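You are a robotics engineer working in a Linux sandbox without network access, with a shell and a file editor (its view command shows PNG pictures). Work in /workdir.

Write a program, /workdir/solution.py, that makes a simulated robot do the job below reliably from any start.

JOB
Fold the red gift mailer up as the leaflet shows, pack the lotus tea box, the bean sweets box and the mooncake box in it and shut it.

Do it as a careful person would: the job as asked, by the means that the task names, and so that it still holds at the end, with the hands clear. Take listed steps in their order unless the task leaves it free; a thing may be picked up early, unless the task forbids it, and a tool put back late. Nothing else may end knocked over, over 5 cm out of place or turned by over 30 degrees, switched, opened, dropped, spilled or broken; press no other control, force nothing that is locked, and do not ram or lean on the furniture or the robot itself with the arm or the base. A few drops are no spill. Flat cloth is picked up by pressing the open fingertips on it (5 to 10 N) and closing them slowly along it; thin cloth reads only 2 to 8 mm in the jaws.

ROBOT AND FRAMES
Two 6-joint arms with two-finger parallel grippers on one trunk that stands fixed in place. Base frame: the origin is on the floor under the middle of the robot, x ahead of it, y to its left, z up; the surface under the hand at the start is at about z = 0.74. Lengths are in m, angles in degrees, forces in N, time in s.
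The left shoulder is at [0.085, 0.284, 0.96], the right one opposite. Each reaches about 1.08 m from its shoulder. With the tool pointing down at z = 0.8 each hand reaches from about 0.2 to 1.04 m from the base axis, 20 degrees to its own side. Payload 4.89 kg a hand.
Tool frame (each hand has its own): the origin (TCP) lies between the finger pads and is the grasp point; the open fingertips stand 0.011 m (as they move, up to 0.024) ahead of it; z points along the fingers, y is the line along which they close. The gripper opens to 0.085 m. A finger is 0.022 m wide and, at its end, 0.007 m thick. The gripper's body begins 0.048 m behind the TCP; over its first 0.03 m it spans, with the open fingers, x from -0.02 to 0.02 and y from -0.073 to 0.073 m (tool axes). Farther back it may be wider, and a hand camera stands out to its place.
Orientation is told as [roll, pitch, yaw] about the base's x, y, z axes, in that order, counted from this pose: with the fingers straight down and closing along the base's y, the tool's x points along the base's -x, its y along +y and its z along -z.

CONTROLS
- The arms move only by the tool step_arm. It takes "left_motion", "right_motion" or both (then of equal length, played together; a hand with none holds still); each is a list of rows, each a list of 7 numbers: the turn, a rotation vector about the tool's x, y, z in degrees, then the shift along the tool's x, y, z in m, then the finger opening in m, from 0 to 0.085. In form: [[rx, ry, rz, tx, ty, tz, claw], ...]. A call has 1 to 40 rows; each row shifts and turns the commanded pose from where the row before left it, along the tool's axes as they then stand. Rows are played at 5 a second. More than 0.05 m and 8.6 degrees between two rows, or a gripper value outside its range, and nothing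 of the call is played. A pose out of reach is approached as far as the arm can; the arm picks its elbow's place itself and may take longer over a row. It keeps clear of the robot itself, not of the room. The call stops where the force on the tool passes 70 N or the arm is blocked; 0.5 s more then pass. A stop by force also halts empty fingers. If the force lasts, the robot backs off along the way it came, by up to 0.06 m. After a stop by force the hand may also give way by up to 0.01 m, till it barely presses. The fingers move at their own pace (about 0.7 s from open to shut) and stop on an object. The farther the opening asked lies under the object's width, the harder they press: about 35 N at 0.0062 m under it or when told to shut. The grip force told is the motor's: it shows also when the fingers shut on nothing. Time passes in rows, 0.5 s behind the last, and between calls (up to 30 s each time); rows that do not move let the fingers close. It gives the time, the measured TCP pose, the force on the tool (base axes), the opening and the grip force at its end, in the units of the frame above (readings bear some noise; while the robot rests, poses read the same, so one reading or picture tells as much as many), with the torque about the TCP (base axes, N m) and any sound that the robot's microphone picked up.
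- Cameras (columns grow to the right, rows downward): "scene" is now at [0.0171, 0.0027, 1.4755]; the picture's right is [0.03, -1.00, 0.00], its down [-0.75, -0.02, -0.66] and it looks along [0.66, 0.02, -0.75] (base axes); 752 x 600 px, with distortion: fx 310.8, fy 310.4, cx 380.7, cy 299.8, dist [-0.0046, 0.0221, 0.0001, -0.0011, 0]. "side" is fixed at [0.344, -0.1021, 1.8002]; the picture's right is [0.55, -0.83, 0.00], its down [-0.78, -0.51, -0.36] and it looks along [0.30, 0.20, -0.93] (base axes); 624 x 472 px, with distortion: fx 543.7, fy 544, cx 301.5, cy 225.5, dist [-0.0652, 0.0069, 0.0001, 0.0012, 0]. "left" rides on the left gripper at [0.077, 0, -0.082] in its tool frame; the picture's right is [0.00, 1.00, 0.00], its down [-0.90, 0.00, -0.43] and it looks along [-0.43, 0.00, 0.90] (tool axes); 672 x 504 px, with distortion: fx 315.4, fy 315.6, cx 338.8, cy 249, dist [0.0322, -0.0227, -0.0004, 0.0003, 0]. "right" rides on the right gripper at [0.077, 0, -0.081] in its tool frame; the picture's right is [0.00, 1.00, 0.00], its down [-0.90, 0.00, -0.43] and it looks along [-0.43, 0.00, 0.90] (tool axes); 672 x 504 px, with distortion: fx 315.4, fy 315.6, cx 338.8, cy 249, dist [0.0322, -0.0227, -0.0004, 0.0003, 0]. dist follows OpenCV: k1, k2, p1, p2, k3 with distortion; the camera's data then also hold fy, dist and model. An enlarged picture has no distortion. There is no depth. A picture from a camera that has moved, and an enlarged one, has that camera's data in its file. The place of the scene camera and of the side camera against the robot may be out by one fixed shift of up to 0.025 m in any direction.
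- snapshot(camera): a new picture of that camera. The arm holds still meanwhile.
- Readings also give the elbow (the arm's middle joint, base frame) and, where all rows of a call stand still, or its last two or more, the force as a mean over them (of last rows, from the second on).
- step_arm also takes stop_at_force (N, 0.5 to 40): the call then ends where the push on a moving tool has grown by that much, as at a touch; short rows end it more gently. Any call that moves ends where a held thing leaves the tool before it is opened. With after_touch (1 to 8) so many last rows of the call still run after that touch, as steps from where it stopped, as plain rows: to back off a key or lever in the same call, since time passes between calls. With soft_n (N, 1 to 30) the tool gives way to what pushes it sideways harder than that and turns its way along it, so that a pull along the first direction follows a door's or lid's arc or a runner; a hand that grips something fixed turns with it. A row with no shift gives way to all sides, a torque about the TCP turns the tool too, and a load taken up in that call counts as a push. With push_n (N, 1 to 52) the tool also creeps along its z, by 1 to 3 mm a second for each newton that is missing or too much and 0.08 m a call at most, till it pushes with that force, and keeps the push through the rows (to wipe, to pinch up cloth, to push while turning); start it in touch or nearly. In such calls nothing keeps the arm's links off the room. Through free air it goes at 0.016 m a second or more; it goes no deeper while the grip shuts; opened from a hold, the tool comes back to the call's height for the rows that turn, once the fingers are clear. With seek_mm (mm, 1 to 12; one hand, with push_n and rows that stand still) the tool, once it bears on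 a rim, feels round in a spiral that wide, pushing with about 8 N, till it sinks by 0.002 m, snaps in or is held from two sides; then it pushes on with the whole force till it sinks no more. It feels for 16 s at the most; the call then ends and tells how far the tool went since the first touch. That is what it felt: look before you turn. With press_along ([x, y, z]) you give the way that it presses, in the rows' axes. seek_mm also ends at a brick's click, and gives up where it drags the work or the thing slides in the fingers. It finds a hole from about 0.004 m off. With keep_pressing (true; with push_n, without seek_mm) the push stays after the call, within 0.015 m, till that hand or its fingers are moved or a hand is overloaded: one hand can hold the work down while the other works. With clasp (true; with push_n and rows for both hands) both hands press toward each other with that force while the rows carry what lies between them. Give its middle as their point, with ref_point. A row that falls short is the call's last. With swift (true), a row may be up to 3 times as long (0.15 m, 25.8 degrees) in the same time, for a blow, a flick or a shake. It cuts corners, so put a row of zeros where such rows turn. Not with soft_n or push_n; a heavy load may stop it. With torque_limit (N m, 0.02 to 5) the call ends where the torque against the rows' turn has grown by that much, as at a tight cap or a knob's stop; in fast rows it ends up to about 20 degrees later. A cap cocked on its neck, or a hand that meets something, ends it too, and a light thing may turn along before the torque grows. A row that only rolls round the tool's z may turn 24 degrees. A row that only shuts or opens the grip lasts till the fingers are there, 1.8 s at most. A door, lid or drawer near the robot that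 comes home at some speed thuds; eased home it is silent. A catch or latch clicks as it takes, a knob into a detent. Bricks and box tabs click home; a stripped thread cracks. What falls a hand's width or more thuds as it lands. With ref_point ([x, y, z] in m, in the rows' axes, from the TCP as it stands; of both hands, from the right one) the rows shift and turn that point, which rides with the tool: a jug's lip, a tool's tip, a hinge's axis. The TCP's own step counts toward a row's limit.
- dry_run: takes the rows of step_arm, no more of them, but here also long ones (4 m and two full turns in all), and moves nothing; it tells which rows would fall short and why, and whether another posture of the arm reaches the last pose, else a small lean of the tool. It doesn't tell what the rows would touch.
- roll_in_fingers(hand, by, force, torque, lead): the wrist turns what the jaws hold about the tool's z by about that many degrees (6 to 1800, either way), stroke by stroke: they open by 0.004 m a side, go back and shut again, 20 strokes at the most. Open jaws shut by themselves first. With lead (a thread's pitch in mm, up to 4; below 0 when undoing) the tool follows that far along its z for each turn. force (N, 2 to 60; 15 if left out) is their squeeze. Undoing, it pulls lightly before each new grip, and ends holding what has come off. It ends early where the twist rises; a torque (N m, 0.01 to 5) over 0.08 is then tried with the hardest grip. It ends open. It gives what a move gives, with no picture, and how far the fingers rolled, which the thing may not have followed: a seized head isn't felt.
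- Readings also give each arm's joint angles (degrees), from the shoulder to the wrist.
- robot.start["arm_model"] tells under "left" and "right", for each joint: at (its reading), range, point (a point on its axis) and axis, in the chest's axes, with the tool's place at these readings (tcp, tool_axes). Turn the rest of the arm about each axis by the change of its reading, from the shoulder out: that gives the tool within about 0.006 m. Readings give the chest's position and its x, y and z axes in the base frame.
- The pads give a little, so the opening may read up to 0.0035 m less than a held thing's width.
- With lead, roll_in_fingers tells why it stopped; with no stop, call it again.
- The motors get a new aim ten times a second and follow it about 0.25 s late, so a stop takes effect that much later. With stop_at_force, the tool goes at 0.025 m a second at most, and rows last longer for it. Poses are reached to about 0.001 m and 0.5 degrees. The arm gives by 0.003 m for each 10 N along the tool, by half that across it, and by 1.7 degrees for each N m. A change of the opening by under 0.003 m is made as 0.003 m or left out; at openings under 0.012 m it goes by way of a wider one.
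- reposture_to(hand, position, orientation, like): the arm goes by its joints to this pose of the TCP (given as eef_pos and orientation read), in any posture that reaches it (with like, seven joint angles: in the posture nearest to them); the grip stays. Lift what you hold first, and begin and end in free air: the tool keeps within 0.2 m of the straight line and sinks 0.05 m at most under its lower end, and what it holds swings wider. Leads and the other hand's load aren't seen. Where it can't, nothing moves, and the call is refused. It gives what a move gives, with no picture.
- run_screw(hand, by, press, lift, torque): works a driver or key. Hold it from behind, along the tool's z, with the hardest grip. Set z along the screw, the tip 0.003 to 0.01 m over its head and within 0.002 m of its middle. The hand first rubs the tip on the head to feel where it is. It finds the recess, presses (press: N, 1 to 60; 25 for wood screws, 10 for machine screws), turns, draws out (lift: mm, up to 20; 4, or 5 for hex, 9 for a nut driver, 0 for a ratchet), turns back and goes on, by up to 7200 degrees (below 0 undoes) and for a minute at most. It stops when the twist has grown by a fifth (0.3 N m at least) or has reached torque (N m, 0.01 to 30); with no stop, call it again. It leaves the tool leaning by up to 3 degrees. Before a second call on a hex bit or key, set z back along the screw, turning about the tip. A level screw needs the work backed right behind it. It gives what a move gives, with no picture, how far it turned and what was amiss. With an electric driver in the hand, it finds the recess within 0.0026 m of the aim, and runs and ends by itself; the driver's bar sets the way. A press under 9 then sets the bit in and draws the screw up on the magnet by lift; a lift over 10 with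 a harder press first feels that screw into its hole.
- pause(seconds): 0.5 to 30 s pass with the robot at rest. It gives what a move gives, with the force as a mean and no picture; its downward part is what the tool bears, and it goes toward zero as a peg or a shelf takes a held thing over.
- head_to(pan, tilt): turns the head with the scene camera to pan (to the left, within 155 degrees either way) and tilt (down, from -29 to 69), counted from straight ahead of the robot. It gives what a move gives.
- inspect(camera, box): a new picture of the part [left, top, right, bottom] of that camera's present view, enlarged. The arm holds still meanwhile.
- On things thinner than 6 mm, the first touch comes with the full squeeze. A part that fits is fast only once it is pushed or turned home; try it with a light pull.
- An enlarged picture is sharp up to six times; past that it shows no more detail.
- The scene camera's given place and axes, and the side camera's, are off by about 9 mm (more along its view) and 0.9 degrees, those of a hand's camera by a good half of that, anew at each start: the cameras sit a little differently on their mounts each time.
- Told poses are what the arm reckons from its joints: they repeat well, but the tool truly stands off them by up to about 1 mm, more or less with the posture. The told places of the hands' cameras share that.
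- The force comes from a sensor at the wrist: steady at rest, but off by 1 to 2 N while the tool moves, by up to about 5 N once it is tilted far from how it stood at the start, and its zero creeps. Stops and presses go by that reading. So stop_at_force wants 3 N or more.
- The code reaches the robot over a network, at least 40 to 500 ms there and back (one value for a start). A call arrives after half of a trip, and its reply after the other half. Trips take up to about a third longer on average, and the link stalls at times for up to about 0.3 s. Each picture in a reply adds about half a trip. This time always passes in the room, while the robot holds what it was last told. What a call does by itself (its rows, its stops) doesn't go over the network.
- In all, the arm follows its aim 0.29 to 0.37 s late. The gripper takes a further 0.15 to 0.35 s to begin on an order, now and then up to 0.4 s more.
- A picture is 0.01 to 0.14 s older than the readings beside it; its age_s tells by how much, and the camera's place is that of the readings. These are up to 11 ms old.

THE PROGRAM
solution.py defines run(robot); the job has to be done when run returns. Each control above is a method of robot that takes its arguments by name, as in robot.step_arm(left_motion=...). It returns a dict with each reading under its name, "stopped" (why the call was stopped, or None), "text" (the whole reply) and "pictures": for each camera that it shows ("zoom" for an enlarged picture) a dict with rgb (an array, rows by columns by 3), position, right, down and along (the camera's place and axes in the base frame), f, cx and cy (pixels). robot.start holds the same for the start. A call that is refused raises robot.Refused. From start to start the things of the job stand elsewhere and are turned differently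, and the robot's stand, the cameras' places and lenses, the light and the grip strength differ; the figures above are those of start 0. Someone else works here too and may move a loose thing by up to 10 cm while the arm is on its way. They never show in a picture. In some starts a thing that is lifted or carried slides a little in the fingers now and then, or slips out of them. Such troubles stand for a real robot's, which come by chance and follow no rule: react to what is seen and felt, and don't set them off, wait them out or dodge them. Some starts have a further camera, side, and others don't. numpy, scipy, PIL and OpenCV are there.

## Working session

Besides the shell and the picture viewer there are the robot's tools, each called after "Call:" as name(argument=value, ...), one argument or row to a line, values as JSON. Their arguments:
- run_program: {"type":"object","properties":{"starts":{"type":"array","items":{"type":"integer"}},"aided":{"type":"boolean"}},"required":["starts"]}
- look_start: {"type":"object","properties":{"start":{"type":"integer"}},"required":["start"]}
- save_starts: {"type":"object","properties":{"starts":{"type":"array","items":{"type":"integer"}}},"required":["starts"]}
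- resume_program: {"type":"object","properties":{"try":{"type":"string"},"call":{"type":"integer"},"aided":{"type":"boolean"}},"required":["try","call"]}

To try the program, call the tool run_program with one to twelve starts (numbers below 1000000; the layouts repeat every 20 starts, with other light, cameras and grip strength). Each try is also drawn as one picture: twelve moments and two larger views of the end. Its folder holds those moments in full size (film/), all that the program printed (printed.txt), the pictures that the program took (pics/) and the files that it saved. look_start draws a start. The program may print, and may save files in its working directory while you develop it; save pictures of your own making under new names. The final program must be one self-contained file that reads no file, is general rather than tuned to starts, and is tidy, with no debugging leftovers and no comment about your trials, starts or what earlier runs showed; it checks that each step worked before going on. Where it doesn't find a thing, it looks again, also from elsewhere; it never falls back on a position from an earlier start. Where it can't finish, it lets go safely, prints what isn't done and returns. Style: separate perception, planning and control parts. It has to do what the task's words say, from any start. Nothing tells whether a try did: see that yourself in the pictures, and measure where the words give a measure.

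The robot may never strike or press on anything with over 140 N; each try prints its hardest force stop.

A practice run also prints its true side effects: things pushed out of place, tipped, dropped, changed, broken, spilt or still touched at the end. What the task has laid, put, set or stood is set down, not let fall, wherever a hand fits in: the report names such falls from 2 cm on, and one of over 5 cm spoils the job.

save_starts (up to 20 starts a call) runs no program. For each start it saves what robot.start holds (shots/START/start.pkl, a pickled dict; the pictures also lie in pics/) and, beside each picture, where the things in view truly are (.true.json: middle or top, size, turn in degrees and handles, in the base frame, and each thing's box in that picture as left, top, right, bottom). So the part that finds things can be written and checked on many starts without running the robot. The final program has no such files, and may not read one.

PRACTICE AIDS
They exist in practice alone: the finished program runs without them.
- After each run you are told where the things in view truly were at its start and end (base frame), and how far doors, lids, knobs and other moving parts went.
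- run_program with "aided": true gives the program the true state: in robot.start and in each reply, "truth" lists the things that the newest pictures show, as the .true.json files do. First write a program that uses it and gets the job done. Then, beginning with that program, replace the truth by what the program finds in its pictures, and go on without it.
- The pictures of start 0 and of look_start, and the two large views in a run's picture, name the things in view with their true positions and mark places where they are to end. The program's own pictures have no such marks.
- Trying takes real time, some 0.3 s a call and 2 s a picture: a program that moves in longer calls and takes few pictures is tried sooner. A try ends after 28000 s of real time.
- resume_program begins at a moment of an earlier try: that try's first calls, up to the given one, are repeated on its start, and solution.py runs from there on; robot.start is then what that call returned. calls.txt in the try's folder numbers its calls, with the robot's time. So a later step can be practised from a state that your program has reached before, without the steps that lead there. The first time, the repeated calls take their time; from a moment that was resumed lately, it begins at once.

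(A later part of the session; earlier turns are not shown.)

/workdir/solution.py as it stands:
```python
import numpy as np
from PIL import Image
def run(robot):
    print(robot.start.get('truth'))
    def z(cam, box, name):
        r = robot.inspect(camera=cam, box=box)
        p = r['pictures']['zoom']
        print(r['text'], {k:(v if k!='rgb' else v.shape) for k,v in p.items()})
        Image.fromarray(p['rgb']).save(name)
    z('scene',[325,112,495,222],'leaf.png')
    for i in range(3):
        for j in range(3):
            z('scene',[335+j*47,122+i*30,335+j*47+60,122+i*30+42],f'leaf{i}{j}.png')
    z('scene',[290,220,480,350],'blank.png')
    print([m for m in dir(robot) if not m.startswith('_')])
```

Call:
run_program(
  starts=[10],
  aided=true,
)

```text
start 10: the program ran to its end; ended at 6 s after 11 calls; force stops 0; side effects: none; picture: runs/002_start10/film.png
truly, at the start (base frame, m): red gift mailer middle [0.65, -0.084, 0.741], turned 23.0 degrees; lotus tea box middle [0.451, -0.419, 0.75], turned 146.0 degrees; red gift mailer inside top [0.649, -0.08, 0.743], turned 23.0 degrees; bean sweets box middle [0.556, 0.32, 0.749], turned 0.0 degrees; mooncake box middle [0.771, 0.25, 0.751], turned -81.0 degrees; red gift mailer left front ear middle [0.579, -0.209, 0.741], turned to -0.0 degrees (shut 90.0, open 0.0); red gift mailer right lid wing middle [0.678, 0.119, 0.741], turned to 0.0 degrees (shut 90.0, open 0.0); red gift mailer tuck flap middle [0.549, 0.153, 0.741], turned to -0.0 degrees (shut 90.0, open 0.0); red gift mailer front wall middle [0.685, -0.164, 0.741], turned to 0.0 degrees (shut 90.0, open 0.0); red gift mailer left wall top middle [0.503, -0.147, 0.741], turned to 0.0 degrees (shut 90.0,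 open 0.0); red gift mailer left outer wall middle [0.535, -0.133, 0.741], turned to -0.0 degrees (shut 90.0, open 0.0); red gift mailer lid middle [0.581, 0.077, 0.741], turned to -0.0 degrees (shut 90.0, open 0.0); red gift mailer left inner wall middle [0.472, -0.16, 0.741], turned to 0.0 degrees (shut 90.0, open 0.0); red gift mailer right back ear middle [0.722, 0.041, 0.741], turned to 0.0 degrees (shut 90.0, open 0.0); red gift mailer back wall middle [0.615, -0.003, 0.741], turned to -0.0 degrees (shut 90.0, open 0.0); red gift mailer right front ear middle [0.79, -0.118, 0.741], turned to -0.0 degrees (shut 90.0, open 0.0)
truly, at the end (base frame, m): red gift mailer middle [0.65, -0.084, 0.741], turned 23.0 degrees; lotus tea box middle [0.451, -0.419, 0.75], turned 146.0 degrees; red gift mailer inside top [0.649, -0.08, 0.743], turned 23.0 degrees; bean sweets box middle [0.556, 0.32, 0.749], turned 0.0 degrees; mooncake box middle [0.771, 0.25, 0.751], turned -81.0 degrees; red gift mailer left front ear middle [0.579, -0.209, 0.741], turned to -0.0 degrees (shut 90.0, open 0.0); red gift mailer right lid wing middle [0.678, 0.119, 0.741], turned to 0.0 degrees (shut 90.0, open 0.0); red gift mailer tuck flap middle [0.549, 0.153, 0.741], turned to -0.0 degrees (shut 90.0, open 0.0); red gift mailer front wall middle [0.685, -0.164, 0.741], turned to 0.0 degrees (shut 90.0, open 0.0); red gift mailer left wall top middle [0.503, -0.147, 0.741], turned to 0.0 degrees (shut 90.0, open 0.0); red gift mailer left outer wall middle [0.535, -0.133, 0.741], turned to -0.0 degrees (shut 90.0, open 0.0); red gift mailer lid middle [0.581, 0.077, 0.741], turned to -0.0 degrees (shut 90.0, open 0.0); red gift mailer left inner wall middle [0.472, -0.16, 0.741], turned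 to 0.0 degrees (shut 90.0, open 0.0); red gift mailer right back ear middle [0.722, 0.041, 0.741], turned to 0.0 degrees (shut 90.0, open 0.0); red gift mailer back wall middle [0.615, -0.003, 0.741], turned to -0.0 degrees (shut 90.0, open 0.0); red gift mailer right front ear middle [0.79, -0.118, 0.741], turned to -0.0 degrees (shut 90.0, open 0.0)
truly, parts that move: red gift mailer left front ear turns from 90 (shut) to 0 (open) degrees: -0 at the start, -0 to -0 on the way, -0 at the end; red gift mailer right lid wing turns from 90 (shut) to 0 (open) degrees: 0 at the start, 0 to 0 on the way, 0 at the end; red gift mailer tuck flap turns from 90 (shut) to 0 (open) degrees: -0 at the start, -0 to -0 on the way, -0 at the end; red gift mailer front wall turns from 90 (shut) to 0 (open) degrees: 0 at the start, 0 to 0 on the way, 0 at the end; red gift mailer left wall top turns from 90 (shut) to 0 (open) degrees: 0 at the start, 0 to 0 on the way, 0 at the end; red gift mailer left outer wall turns from 90 (shut) to 0 (open) degrees: -0 at the start, -0 to -0 on the way, -0 at the end; red gift mailer lid turns from 90 (shut) to 0 (open) degrees: -0 at the start, -0 to -0 on the way, -0 at the end; red gift mailer left inner wall turns from 90 (shut) to 0 (open) degrees: 0 at the start, 0 to 0 on the way, 0 at the end
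599, 752, 3)}
12.53 times; it has an f, cx and cy of its own {'position': array([ 0.0125, -0.0049,  1.47  ]), 'right': array([-0.0495, -0.9988,  0.    ]), 'down': array([-0.7851,  0.0389, -0.6181]), 'along': array([ 0.6174, -0.0306, -0.7861]), 'f': 4230.4, 'cx': -607.1, 'cy': 2267.4, 'age_s': 0.044, 'rgb': (599, 752, 3)}
12.53 times; it has an f, cx and cy of its own {'position': array([ 0.0125, -0.0049,  1.47  ]), 'right': array([-0.0495, -0.9988,  0.    ]), 'down': array([-0.7851,  0.0389, -0.6181]), 'along': array([ 0.6174, -0.0306, -0.7861]), 'f': 4230.4, 'cx': 571.9, 'cy': 1891.4, 'age_s': 0.029, 'rgb': (599, 752, 3)}
12.52 times; it has an f, cx and cy of its own {'position': array([ 0.0125, -0.0049,  1.47  ]), 'right': array([-0.0495, -0.9988,  0.    ]), 'down': array([-0.7851,  0.0389, -0.6181]), 'along': array([ 0.6174, -0.0306, -0.7861]), 'f': 4224.7, 'cx': -17.1, 'cy': 1889.3, 'age_s': 0.047, 'rgb': (599, 752, 3)}
12.52 times; it has an f, cx and cy of its own {'position': array([ 0.0125, -0.0049,  1.47  ]), 'right': array([-0.0495, -0.9988,  0.    ]), 'down': array([-0.7851,  0.0389, -0.6181]), 'along': array([ 0.6174, -0.0306, -0.7861]), 'f': 4224.7, 'cx': -605.3, 'cy': 1889.8, 'age_s': 0.015, 'rgb': (599, 752, 3)}
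12.53 times; it has an f, cx and cy of its own {'position': array([ 0.0125, -0.0049,  1.47  ]), 'right': array([-0.0495, -0.9988,  0.    ]), 'down': array([-0.7851,  0.0389, -0.6181]), 'along': array([ 0.6174, -0.0306, -0.7861]), 'f': 4230.4, 'cx': 571.9, 'cy': 1514.4, 'age_s': 0.024, 'rgb': (599, 752, 3)}
12.52 times; it has an f, cx and cy of its own {'position': array([ 0.0125, -0.0049,  1.47  ]), 'right': array([-0.0495, -0.9988,  0.    ]), 'down': array([-0.7851,  0.0389, -0.6181]), 'along': array([ 0.6174, -0.0306, -0.7861]), 'f': 4224.7, 'cx': -17.1, 'cy': 1513.8, 'age_s': 0.028, 'rgb': (599, 752, 3)}
12.52 times; it has an f, cx and cy of its own {'position': array([ 0.0125, -0.0049,  1.47  ]), 'right': array([-0.0495, -0.9988,  0.    ]), 'down': array([-0.7851,  0.0389, -0.6181]), 'along': array([ 0.6174, -0.0306, -0.7861]), 'f': 4224.7, 'cx': -605.3, 'cy': 1513.8, 'age_s': 0.047, 'rgb': (599, 752, 3)}
3.96 times; it has an f, cx and cy of its own {'position': array([ 0.0125, -0.0049,  1.47  ]), 'right': array([-0.0495, -0.9988,  0.    ]), 'down': array([-0.7851,  0.0389, -0.6181]), 'along': array([ 0.6174, -0.0306, -0.7861]), 'f': 1335.5, 'cx': 358.5, 'cy': 358.1, 'age_s': 0.038, 'rgb': (599, 752, 3)}
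['Refused', 'start']
```

```bash
cd /workdir; ls -R runs | head -60; cat runs/002_start10/calls.txt; head -c 6000 runs/002_start10/printed.txt
```

```text
runs:
002_start10

runs/002_start10:
blank.png
calls.txt
film
film.png
leaf.png
leaf00.png
leaf01.png
leaf02.png
leaf10.png
leaf11.png
leaf12.png
leaf20.png
leaf21.png
leaf22.png
pics
printed.txt
solution.py

runs/002_start10/film:
00_0s.png
01_0s.png
02_0s.png
03_5s.png
04_5s.png
05_5s.png
06_5s.png
07_5s.png
08_5s.png
09_6s.png
10_6s.png
11_6s.png

runs/002_start10/pics:
000_left.json
000_left.png
000_right.json
000_right.png
000_scene.json
000_scene.png
000_side.json
000_side.png
001_zoom.json
001_zoom.png
002_zoom.json
002_zoom.png
003_zoom.json
003_zoom.png
004_zoom.json
004_zoom.png
005_zoom.json
005_zoom.png
006_zoom.json
006_zoom.png
007_zoom.json
007_zoom.png
008_zoom.json
1 0.1 s inspect
2 0.7 s inspect
3 1.2 s inspect
4 1.7 s inspect
5 2.2 s inspect
6 2.7 s inspect
7 3.3 s inspect
8 3.8 s inspect
9 4.3 s inspect
10 4.9 s inspect
11 5.4 s inspect
[{'name': 'red gift mailer', 'centre': [0.65, -0.084, 0.741], 'size': [0.186, 0.113, 0.003], 'yaw': 23.0, 'tilt': 0, 'foot_top_z': [0.74, 0.743]}, {'name': 'lotus tea box', 'centre': [0.451, -0.419, 0.75], 'size': [0.045, 0.08, 0.02], 'yaw': 146.0, 'tilt': 0, 'foot_top_z': [0.74, 0.76]}, {'name': 'red gift mailer inside', 'top': [0.649, -0.08, 0.743], 'size': [0.142, 0.086], 'yaw': 23.0}, {'name': 'bean sweets box', 'centre': [0.556, 0.32, 0.749], 'size': [0.04, 0.075, 0.018], 'yaw': 0.0, 'tilt': 0, 'foot_top_z': [0.74, 0.758]}, {'name': 'mooncake box', 'centre': [0.771, 0.25, 0.751], 'size': [0.052, 0.052, 0.022], 'yaw': -81.0, 'tilt': 0, 'foot_top_z': [0.74, 0.762]}, {'name': 'red gift mailer left front ear', 'centre': [0.579, -0.209, 0.741], 'handles': [[0.559,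 -0.213, 0.741]], 'moves': 'turns', 'axis': [-0.4, 0.92, 0.0], 'pivot': [0.603, -0.201, 0.741], 'now': -0.0, 'shut_open': [90.0, 0.0]}, {'name': 'red gift mailer right lid wing', 'centre': [0.678, 0.119, 0.741], 'handles': [[0.694, 0.138, 0.741]], 'moves': 'turns', 'axis': [0.4, -0.92, 0.0], 'pivot': [0.657, 0.108, 0.741], 'now': 0.0, 'shut_open': [90.0, 0.0]}, {'name': 'red gift mailer tuck flap', 'centre': [0.549, 0.153, 0.741], 'handles': [[0.541, 0.171, 0.741]], 'moves': 'turns', 'axis': [0.92, 0.4, 0.0], 'pivot': [0.56, 0.127, 0.741], 'now': -0.0, 'shut_open': [90.0, 0.0]}, {'name': 'red gift mailer front wall', 'centre': [0.685, -0.164, 0.741], 'moves': 'turns', 'axis': [-0.92, -0.4, 0.0], 'pivot': [0.672, -0.136, 0.741], 'now': 0.0, 'shut_open': [90.0, 0.0]}, {'name': 'red gift mailer left wall top', 'centre': [0.503, -0.147, 0.741], 'moves': 'turns', 'axis': [-0.4, 0.92, 0.0], 'pivot': [0.507, -0.145, 0.741], 'now': 0.0, 'shut_open': [90.0, 0.0]}, {'name': 'red gift mailer left outer wall', 'centre': [0.535, -0.133, 0.741], 'moves': 'turns', 'axis': [-0.4, 0.92, 0.0], 'pivot': [0.564, -0.12, 0.741], 'now': -0.0, 'shut_open': [90.0, 0.0]}, {'name': 'red gift mailer lid', 'centre': [0.581, 0.077, 0.741], 'moves': 'turns', 'axis': [0.92, 0.4, 0.0], 'pivot': [0.603, 0.026, 0.741], 'now': -0.0, 'shut_open': [90.0, 0.0]}, {'name': 'red gift mailer left inner wall', 'centre': [0.472, -0.16, 0.741], 'handles': [[0.45, -0.169, 0.741]], 'moves': 'turns', 'axis': [-0.4, 0.92, 0.0], 'pivot': [0.5, -0.148, 0.741], 'now': 0.0, 'shut_open': [90.0, 0.0]}, {'name': 'red gift mailer right back ear', 'centre': [0.722, 0.041, 0.741], 'handles': [[0.741, 0.046, 0.741]], 'moves': 'turns', 'axis': [0.4, -0.92, 0.0], 'pivot': [0.698, 0.033, 0.741], 'now': 0.0, 'shut_open': [90.0, 0.0]},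 {'name': 'red gift mailer back wall', 'centre': [0.615, -0.003, 0.741], 'moves': 'turns', 'axis': [0.92, 0.4, 0.0], 'pivot': [0.628, -0.032, 0.741], 'now': -0.0, 'shut_open': [90.0, 0.0]}, {'name': 'red gift mailer right front ear', 'centre': [0.79, -0.118, 0.741], 'handles': [[0.806, -0.107, 0.741]], 'moves': 'turns', 'axis': [0.4, -0.92, 0.0], 'pivot': [0.768, -0.13, 0.741], 'now': -0.0, 'shut_open': [90.0, 0.0]}]
4.42 times; it has an f, cx and cy of its own {'position': array([ 0.0125, -0.0049,  1.47  ]), 'right': array([-0.0495, -0.9988,  0.    ]), 'down': array([-0.7851,  0.0389, -0.6181]), 'along': array([ 0.6174, -0.0306, -0.7861]), 'f': 1491.4, 'cx': 246.0, 'cy': 886.8, 'age_s': 0.043, 'rgb': (599, 752, 3)}
12.53 times; it has an f, cx and cy of its own {'position': array([ 0.0125, -0.0049,  1.47  ]), 'right': array([-0.0495, -0.9988,  0.    ]), 'down': array([-0.7851,  0.0389, -0.6181]), 'along': array([ 0.6174, -0.0306, -0.7861]), 'f': 4230.4, 'cx': 571.9, 'cy': 2266.9, 'age_s': 0.018, 'rgb': (599, 752, 3)}
12.52 times; it has an f, cx and cy of its own {'position': array([ 0.0125, -0.0049,  1.47  ]), 'right': array([-0.0495, -0.9988,  0.    ]), 'down': array([-0.7851,  0.0389, -0.6181]), 'along': array([ 0.6174, -0.0306, -0.7861]), 'f': 4224.7, 'cx': -17.1, 'cy': 2264.8, 'age_s': 0.046, 'rgb': (599, 752, 3)}
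12.53 times; it has an f, cx and cy of its own {'position': array([ 0.0125, -0.0049,  1.47  ]), 'right': array([-0.0495, -0.9988,  0.    ]), 'down': array([-0.7851,  0.0389, -0.6181]), 'along': array([ 0.6174, -0.0306, -0.7861]), 'f': 4230.4, 'cx': -607.1, 'cy': 2267.4, 'age_s': 0.044, 'rgb': (599, 752, 3)}
12.53 times; it has an f, cx and cy of its own {'position': array([ 0.0125, -0.0049,  1.47  ]), 'right': array([-0.0495, -0.9988,  0.    ]), 'down': array([-0.7851,  0.0389, -0.6181]), 'along': array([ 0.6174, -0.0306, -0.7861]), 'f': 4230.4, 'cx': 571.9, 'cy': 1891.4, 'age_s': 0.029, 'rgb': (599, 752, 3)}
12.52 times; it has an f, cx and cy of its own {'position': array([ 0.0125, -0.0049,  1.47  ]), 'right': array([-0.0495, -0.9988,  0.    ]), 'down': array([-0.7851,  0.0389, -0.6181]), 'along': array([ 0.6174, -0.0306, -0.7861]), 'f': 4224.7, 'cx': -17.1, 'cy': 1889.3, 'age_s': 0.047, 'rgb': (599, 752, 3)}
12.52 times; it has an f, cx and cy of its own {'position': array([ 0.0125, -0.0049,  1.47  ]), 'right': array([-0.0495, -0.9988,  0.    ]), 'down': array([-0.7851,  0.0389, -0.6181]), 'along': array([ 0.6174, -0.0306, -0.7861]), 'f': 4224.7, 'cx': -605.3, 'cy': 1889.8, 'age_s': 0.015, 'rgb': (599, 752, 3)}
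12.53 times; it has an f, cx and cy of its own {'position': array([ 0.0125, -0.0049,  1.47  ]), 'right': array([-0.0495, -0.9988,  0.    ]), 'down': array([-0.7851,  0.0389, -0.6181]), 'along': array([ 0.6174, -0.0306, -0.7861]), 'f': 4230.4, 'cx': 571.9, 'cy': 1514.4, 'age_s': 0.024, 'rgb': (599, 752, 3)}
12.52 times; it has an f, cx and cy of its own {'position': array([ 0.0125, -0.0049,  1.47  ]), 'right': array([-0.0495, -0.9988,  0.    ]), 'down': array([-0.7851,  0.0389, -0.6181]), 'along': array([ 0.6174, -0.0306, -0.7861]), 'f': 4224.7, 'cx': -17.1, 'cy': 1513.8, 'age_s': 0.028, 'rgb': (599, 752, 3)}
12.52 times; it has an f, cx and cy of its own {'position': array([ 0.0125, -0.0049,  1.47  ]), 'right': array([-0.0495, -0.9988,  0.    ]), 'down': array([-0.7851,  0.0389, -0.6181]), 'along': array([ 0.6174, -0.0306, -0.7861]), 'f
```

View /workdir/runs/002_start10/film.png

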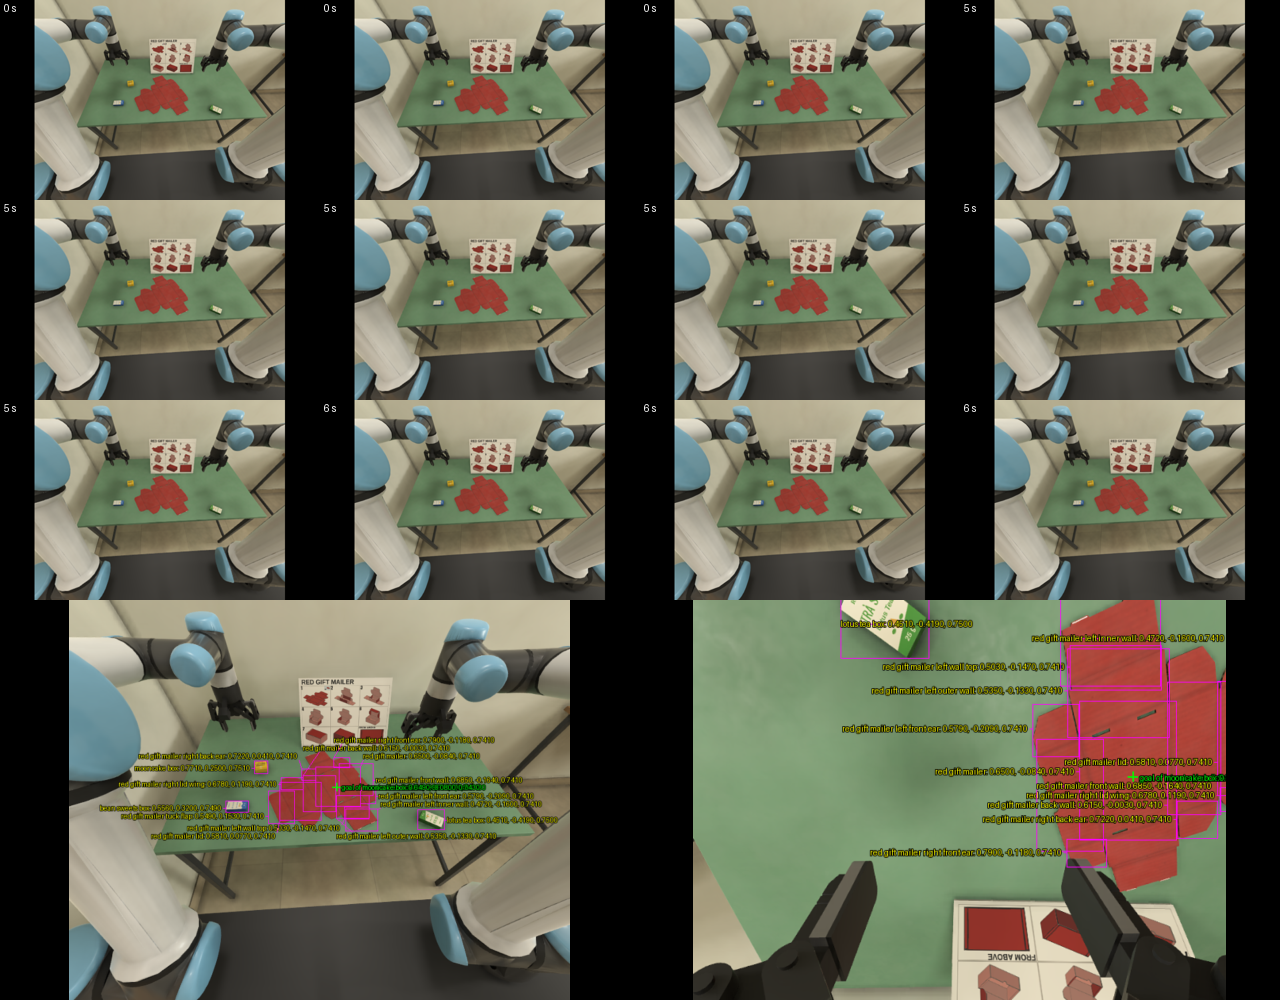

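View /workdir/runs/002_start10/leaf.png

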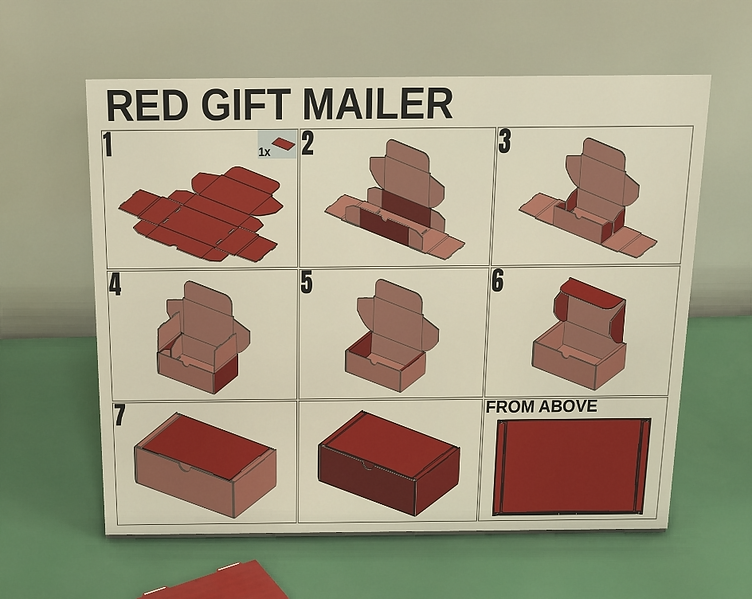

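View /workdir/runs/002_start10/blank.png

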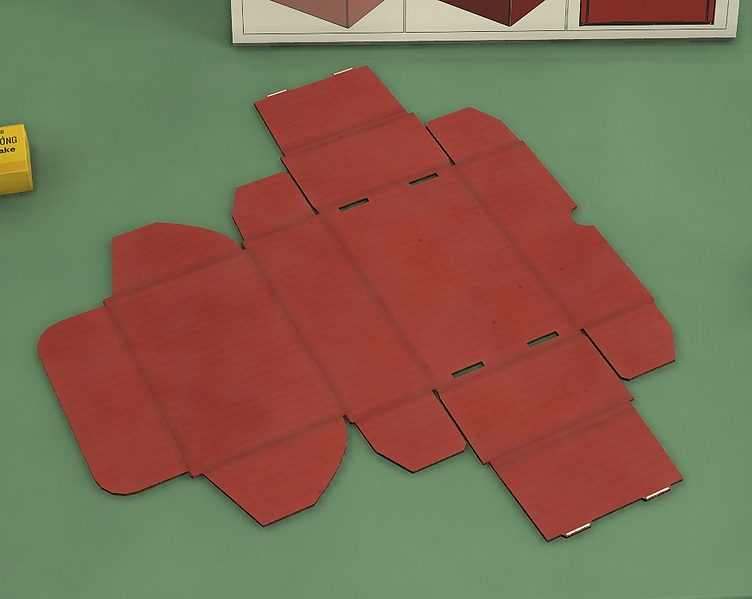

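```bash
cd /workdir; python3 -c "
from PIL import Image
M=Image.new('RGB',(1800,1440))
for i in range(3):
  for j in range(3):
    M.paste(Image.open(f'runs/002_start10/leaf{i}{j}.png').resize((600,480)),(j*600,i*480))
M.save('/tmp/m.png')
"
```

```text
(no output)
```

View /tmp/m.png

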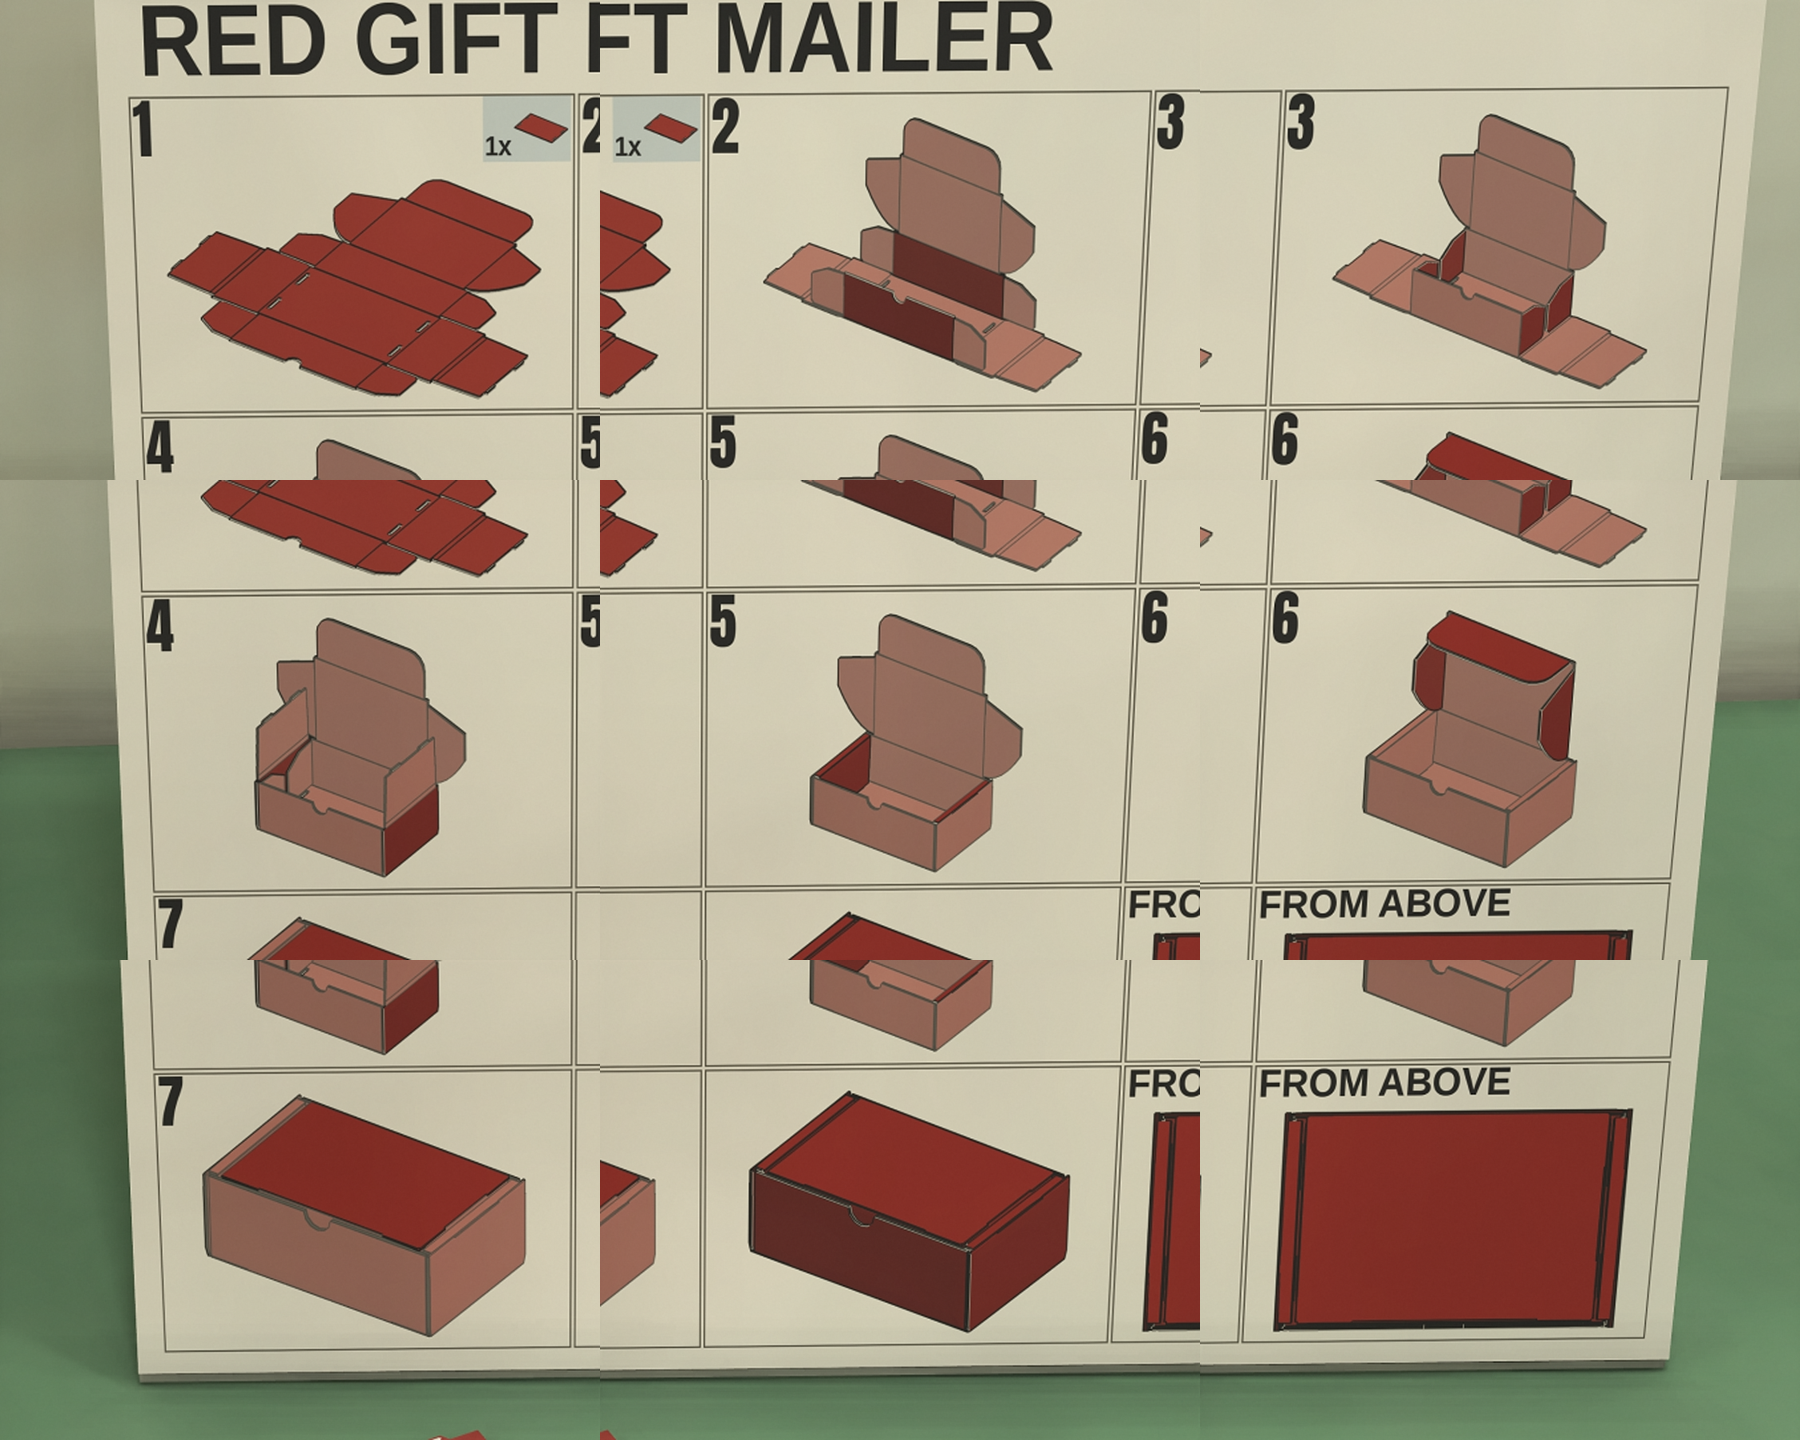

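```bash
cd /workdir; which gcc g++ cc clang; python3 -V; python3 -c "
import pkgutil;print(sorted(m.name for m in pkgutil.iter_modules() if 'site-packages' in str(m.module_finder) or 'dist-packages' in str(m.module_finder)))"
mkdir -p dev; cat > dev/geo0.py <<'EOF'
import json,glob,numpy as np,collections
A=collections.defaultdict(list)
for i in range(20):
    T={}
    for f in glob.glob(f'shots/{i}/pics/*.true.json'):
        for t in json.load(open(f))['things']: T[t['name']]=t
    m=T['red gift mailer']; c=np.array(m['centre']); 
    # refine yaw from axes
    a=np.radians(m['yaw'])
    R=np.array([[np.cos(a),np.sin(a),0],[-np.sin(a),np.cos(a),0],[0,0,1]])
    for n,t in T.items():
        if not n.startswith('red'): continue
        for k in ('centre','pivot','top'):
            if k in t: A[n,k].append(R@(np.array(t[k])-c))
        if 'handles' in t: A[n,'h'].append(R@(np.array(t['handles'][0])-c))
        if 'axis' in t: A[n,'axis'].append(R@np.array(t['axis'])/1000)
for k in sorted(A): print(k[0][16:].ljust(20),k[1].ljust(7),len(A[k]),np.round(np.mean(A[k],0)*1000,1),np.round(np.std(A[k],0)*1000,1))
EOF
python3 dev/geo0.py; python3 -c "
import pickle,numpy as np
for i in range(0,20,4):
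    d=pickle.load(open(f'/workdir/shots/{i}/start.pkl','rb'))
    for c,p in d['pictures'].items(): print(i,c,p['rgb'].shape,p['f'],p['position'],p['dist'],p['model'])
"
```

```text
Python 3.13.15
['OpenGL', 'PIL', 'absl', 'etils', 'fsspec', 'glfw', 'importlib_resources', 'mujoco', 'numpy', 'scipy', 'typing_extensions', 'zipp']
                     centre  20 [0. 0. 0.] [0. 0. 0.]
back wall            axis    12 [1. 0. 0.] [0. 0. 0.]
back wall            centre  12 [ 0.3 88.2  0. ] [0.6 0.3 0. ]
back wall            pivot   12 [ 0.3 56.6  0. ] [0.4 0.3 0. ]
front wall           axis    13 [-1.  0.  0.] [0. 0. 0.]
front wall           centre  13 [ -0.1 -87.6   0. ] [0.6 0.3 0. ]
front wall           pivot   13 [  0.  -56.6   0. ] [0.5 0.3 0. ]
inside               top     20 [0.1 4.  2. ] [0.4 0.3 0. ]
left back ear        axis    16 [-0.  1.  0.] [0. 0. 0.]
left back ear        centre  16 [-114.9   86.5    0. ] [0.5 0.7 0. ]
left back ear        h       16 [-134.1   82.7    0. ] [0.5 0.9 0. ]
left back ear        pivot   16 [-89.8  88.7   0. ] [0.5 0.7 0. ]
left front ear       axis    12 [-0.  1.  0.] [0. 0. 0.]
left front ear       centre  12 [-114.8  -86.7    0. ] [0.5 0.9 0. ]
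left front ear       h       12 [-134.4  -82.7    0. ] [0.5 0.9 0. ]
left front ear       pivot   12 [-89.9 -88.7   0. ] [0.5 0.7 0. ]
left inner wall      axis    16 [0. 1. 0.] [0. 0. 0.]
left inner wall      centre  16 [-193.9    0.2    0. ] [0.3 1.2 0. ]
left inner wall      h       16 [-2.172e+02  2.000e-01  0.000e+00] [0.4 1.3 0. ]
left inner wall      pivot   16 [-1.63e+02  1.00e-01  0.00e+00] [0.4 1.  0. ]
left lid wing        axis    15 [0. 1. 0.] [0. 0. 0.]
left lid wing        centre  15 [-105.   174.9    0. ] [1.  0.7 0. ]
left lid wing        h       15 [-127.7  186.2    0. ] [1.  0.9 0. ]
left lid wing        pivot   15 [-81.7 172.8   0. ] [0.9 0.6 0. ]
left outer wall      axis    14 [0. 1. 0.] [0. 0. 0.]
left outer wall      centre  14 [-1.25e+02  1.00e-01  0.00e+00] [0.3 1.  0. ]
left outer wall      pivot   14 [-93.3   0.    0. ] [0.4 0.7 0. ]
left wall top        axis    16 [0. 1. 0.] [0. 0. 0.]
left wall top        centre  16 [-1.599e+02  1.000e-01  0.000e+00] [0.3 1.2 0. ]
left wall top        pivot   16 [-1.56e+02  1.00e-01  0.00e+00] [0.4 1.  0. ]
lid                  axis    11 [ 1. -0.  0.] [0. 0. 0.]
lid                  centre  11 [  0.4 174.7   0. ] [0.8 0.2 0. ]
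lid                  pivot   11 [  0.2 119.7   0. ] [0.6 0.2 0. ]
right back ear       axis    14 [ 0. -1.  0.] [0. 0. 0.]
right back ear       centre  14 [1.151e+02 8.670e+01 1.000e-01] [0.5 0.5 0.3]
right back ear       h       14 [1.345e+02 8.270e+01 1.000e-01] [0.5 0.7 0.3]
right back ear       pivot   14 [90.  88.7  0. ] [0.6 0.5 0. ]
right front ear      axis    15 [ 0. -1.  0.] [0. 0. 0.]
right front ear      centre  15 [115.  -86.6   0. ] [0.6 0.6 0. ]
right front ear      h       15 [134.4 -82.8   0. ] [0.6 0.6 0. ]
right front ear      pivot   15 [ 90.  -88.8   0. ] [0.7 0.5 0. ]
right inner wall     axis    15 [ 0. -1.  0.] [0. 0. 0.]
right inner wall     centre  15 [194.2  -0.    0. ] [0.5 0.8 0. ]
right inner wall     h       15 [ 2.176e+02 -1.000e-01  0.000e+00] [0.4 0.9 0. ]
right inner wall     pivot   15 [163.2  -0.    0. ] [0.4 0.7 0. ]
right lid wing       axis    10 [ 0. -1.  0.] [0. 0. 0.]
right lid wing       centre  10 [105.7 174.9   0. ] [0.8 0.6 0. ]
right lid wing       h       10 [128.4 186.1   0. ] [0.9 0.5 0. ]
right lid wing       pivot   10 [ 82.4 172.9   0. ] [0.8 0.6 0. ]
right outer wall     axis    15 [ 0. -1.  0.] [0. 0. 0.]
right outer wall     centre  15 [ 1.25e+02 -1.00e-01  0.00e+00] [0.4 0.6 0. ]
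right outer wall     pivot   15 [93.4 -0.1  0. ] [0.4 0.4 0. ]
right wall top       axis    16 [ 0. -1.  0.] [0. 0. 0.]
right wall top       centre  16 [ 1.599e+02 -1.000e-01  0.000e+00] [0.3 0.8 0. ]
right wall top       pivot   16 [156.4  -0.2   0. ] [0.3 0.7 0. ]
tuck flap            axis    9 [ 1. -0.  0.] [0. 0. 0.]
tuck flap            centre  9 [  0.4 257.3   0. ] [1.4 0.3 0. ]
tuck flap            h       9 [  0.5 277.3   0. ] [1.3 0.3 0. ]
tuck flap            pivot   9 [  0.5 229.4   0. ] [1.4 0.4 0. ]
0 scene (600, 752, 3) 310.8 [0.0171 0.0027 1.4755] [-0.0046  0.0221  0.0001 -0.0011  0.    ] radial
0 right (504, 672, 3) 315.4 [ 0.537  -0.1664  1.0672] [ 0.0322 -0.0227 -0.0004  0.0003  0.    ] radial
0 left (504, 672, 3) 315.4 [0.5205 0.3818 1.0749] [ 0.0322 -0.0227 -0.0004  0.0003  0.    ] radial
0 side (472, 624, 3) 543.7 [ 0.344  -0.1021  1.8002] [-0.0652  0.0069  0.0001  0.0012  0.    ] radial
4 scene (600, 752, 3) 344.3 [0.0079 0.0207 1.4672] [-0.0046  0.0221  0.0001 -0.0011  0.    ] radial
4 right (504, 672, 3) 315.4 [ 0.4791 -0.0682  1.1537] [ 0.0322 -0.0227 -0.0004  0.0003  0.    ] radial
4 left (504, 672, 3) 315.4 [0.4839 0.4625 1.1557] [ 0.0322 -0.0227 -0.0004  0.0003  0.    ] radial
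4 side (472, 624, 3) 498.1 [0.3169 0.1249 1.7333] [-0.0652  0.0069  0.0001  0.0012  0.    ] radial
8 scene (600, 752, 3) 289.6 [0.0069 0.0058 1.464 ] [-0.0046  0.0221  0.0001 -0.0011  0.    ] radial
8 right (504, 672, 3) 315.4 [ 0.4634 -0.1494  1.1009] [ 0.0322 -0.0227 -0.0004  0.0003  0.    ] radial
8 left (504, 672, 3) 315.4 [0.5355 0.4864 1.1058] [ 0.0322 -0.0227 -0.0004  0.0003  0.    ] radial
8 side (472, 624, 3) 361.0 [ 0.3216 -0.0252  1.7486] [-0.0652  0.0069  0.0001  0.0012  0.    ] radial
12 scene (600, 752, 3) 286.0 [ 0.0176 -0.0113  1.477 ] [-0.0046  0.0221  0.0001 -0.0011  0.    ] radial
12 right (504, 672, 3) 315.4 [ 0.5736 -0.3523  1.0852] [ 0.0322 -0.0227 -0.0004  0.0003  0.    ] radial
12 left (504, 672, 3) 315.4 [0.4777 0.2309 1.0782] [ 0.0322 -0.0227 -0.0004  0.0003  0.    ] radial
12 side (472, 624, 3) 606.9 [ 0.45   -0.074   1.8214] [-0.0652  0.0069  0.0001  0.0012  0.    ] radial
16 scene (600, 752, 3) 385.5 [0.0115 0.0064 1.469 ] [-0.0046  0.0221  0.0001 -0.0011  0.    ] radial
16 right (504, 672, 3) 315.4 [ 0.511  -0.1403  1.1173] [ 0.0322 -0.0227 -0.0004  0.0003  0.    ] radial
16 left (504, 672, 3) 315.4 [0.5415 0.2737 1.1101] [ 0.0322 -0.0227 -0.0004  0.0003  0.    ] radial
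16 side (472, 624, 3) 389.4 [0.2859 0.0755 1.7397] [-0.0652  0.0069  0.0001  0.0012  0.    ] radialwhich: no gcc in (/usr/local/sbin:/usr/local/bin:/usr/sbin:/usr/bin:/sbin:/bin)
which: no g++ in (/usr/local/sbin:/usr/local/bin:/usr/sbin:/usr/bin:/sbin:/bin)
which: no cc in (/usr/local/sbin:/usr/local/bin:/usr/sbin:/usr/bin:/sbin:/bin)
which: no clang in (/usr/local/sbin:/usr/local/bin:/usr/sbin:/usr/bin:/sbin:/bin)
```

```bash
cd /workdir; cat > dev/lib0.py <<'EOF'
import numpy as np, time
from PIL import Image
from scipy.spatial.transform import Rotation as Rot, Slerp
R0 = np.diag([-1.,1,-1])
def rpy(o): return Rot.from_euler('xyz', o, degrees=True).as_matrix() @ R0
def Rz(a): return Rot.from_euler('z', a, degrees=True).as_matrix()
def Rx(a): return Rot.from_euler('x', a, degrees=True).as_matrix()
def Ry(a): return Rot.from_euler('y', a, degrees=True).as_matrix()
class Bot:
    def __init__(s, robot):
        s.r = robot; s.last = robot.start; s.truth = {}
        s.cmd = {}
        s.note(robot.start)
        for h in ('left','right'):
            s.cmd[h] = [*s.pose(h), 0.085 if s.last[h+'_width']>0.08 else s.last[h+'_width']]
    def note(s, r):
        if 'left_eef_pos' in r: s.last = r
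        for t in r.get('truth') or []: s.truth[t['name'].replace('red gift mailer ','')] = t
        return r
    def pose(s,h): return np.array(s.last[h+'_eef_pos']), rpy(s.last[h+'_orientation'])
    def rows(s,h,goals,n):
        p,R,g = s.cmd[h]; out=[]
        for (p1,R1,g1),k in zip(goals,n):
            rv = Rot.from_matrix(R.T@R1).as_rotvec()/k; dp=(np.array(p1)-p)/k
            for i in range(k):
                out.append([*np.degrees(rv), *(R.T@dp), g1]); R = R@Rot.from_rotvec(rv).as_matrix(); p=p+dp
        s.cmd[h]=[p,R,g1]
        return [[float(x) for x in r] for r in out]
    def go(s, left=None, right=None, v=0.045, w=8.0, **kw):
        G={h:(g if isinstance(g,list) else [g]) for h,g in (('left',left),('right',right)) if g is not None}
        m=len(next(iter(G.values()))); n=[1]*m
        for h,gs in G.items():
            p,R,_=s.cmd[h]
            for i,(p1,R1,_) in enumerate(gs):
                n[i]=max(n[i],int(np.ceil(np.linalg.norm(np.array(p1)-p)/v)),int(np.ceil(np.degrees(Rot.from_matrix(R.T@R1).magnitude())/w)))
                p,R=np.array(p1),R1
        rows={h:s.rows(h,gs,n) for h,gs in G.items()}
        N=sum(n)
        for a in range(0,N,40):
            t0=time.time()
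            r=s.note(s.r.step_arm(**{h+'_motion':rows[h][a:a+40] for h in rows},**kw))
            if r['stopped']:
                print('STOP',r['stopped'])
                for h in rows: s.cmd[h][:2]=s.pose(h)
                break
        return r
    def angles(s, r=None):
        r=r or s.last
        return {t['name'].replace('red gift mailer ',''):t['now'] for t in r.get('truth') or [] if 'now' in t}
    def show(s,tag=''):
        r=s.last
        print(tag,'t',r['t'],*[f"{h[0]} {r[h+'_eef_pos']} {r[h+'_orientation']} F{r[h+'_wrist_force']} w{r[h+'_width']} g{r[h+'_grip_force']}" for h in ('left','right')])
        m=s.truth.get('red gift mailer',{})
        print('     ',m.get('centre'),m.get('yaw'),m.get('tilt'),{k:v for k,v in s.angles().items() if abs(v)>0.4})
EOF
cat > dev/e1.py <<'EOF'
def run(robot):
    b=Bot(robot)
    m=b.truth['red gift mailer']; c=np.array(m['centre']); c[2]=0.74; M=Rz(m['yaw'])
    W=lambda x,y,z: c+M@np.array([x,y,z])/1000
    # camera straight down above the blank
    R=Rz(0)@Ry(25.5)@R0
    t0=time.time()
    r=b.go(right=(np.array([0.55,-0.45,1.05]),R0,0.085)); print(r['text']); print(r.keys(), list(r['pictures']), time.time()-t0)
    for k,(x,y,z) in enumerate([(0,80,330),(-130,0,150),(-60,200,150),(0,-60,150)]):
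        cam=W(x,y,z); p=cam-R@np.array([0.077,0,-0.082])
        t0=time.time()
        r=b.go(left=(p,R,0.085)); b.show(); print(p,list(r['pictures']), time.time()-t0)
        r=robot.snapshot(camera='left'); print(r['text'], r.keys())
    r=b.go(left=(p,R,0.0)); b.show()
    r=robot.snapshot(camera='left')
    print(robot.dry_run(left_motion=[[0,0,0,0,0,-0.1,0.0],[0,80,0,0,0,-0.8,0.0]]))
EOF
cat dev/lib0.py dev/e1.py > solution.py
```

```text
(no output)
```

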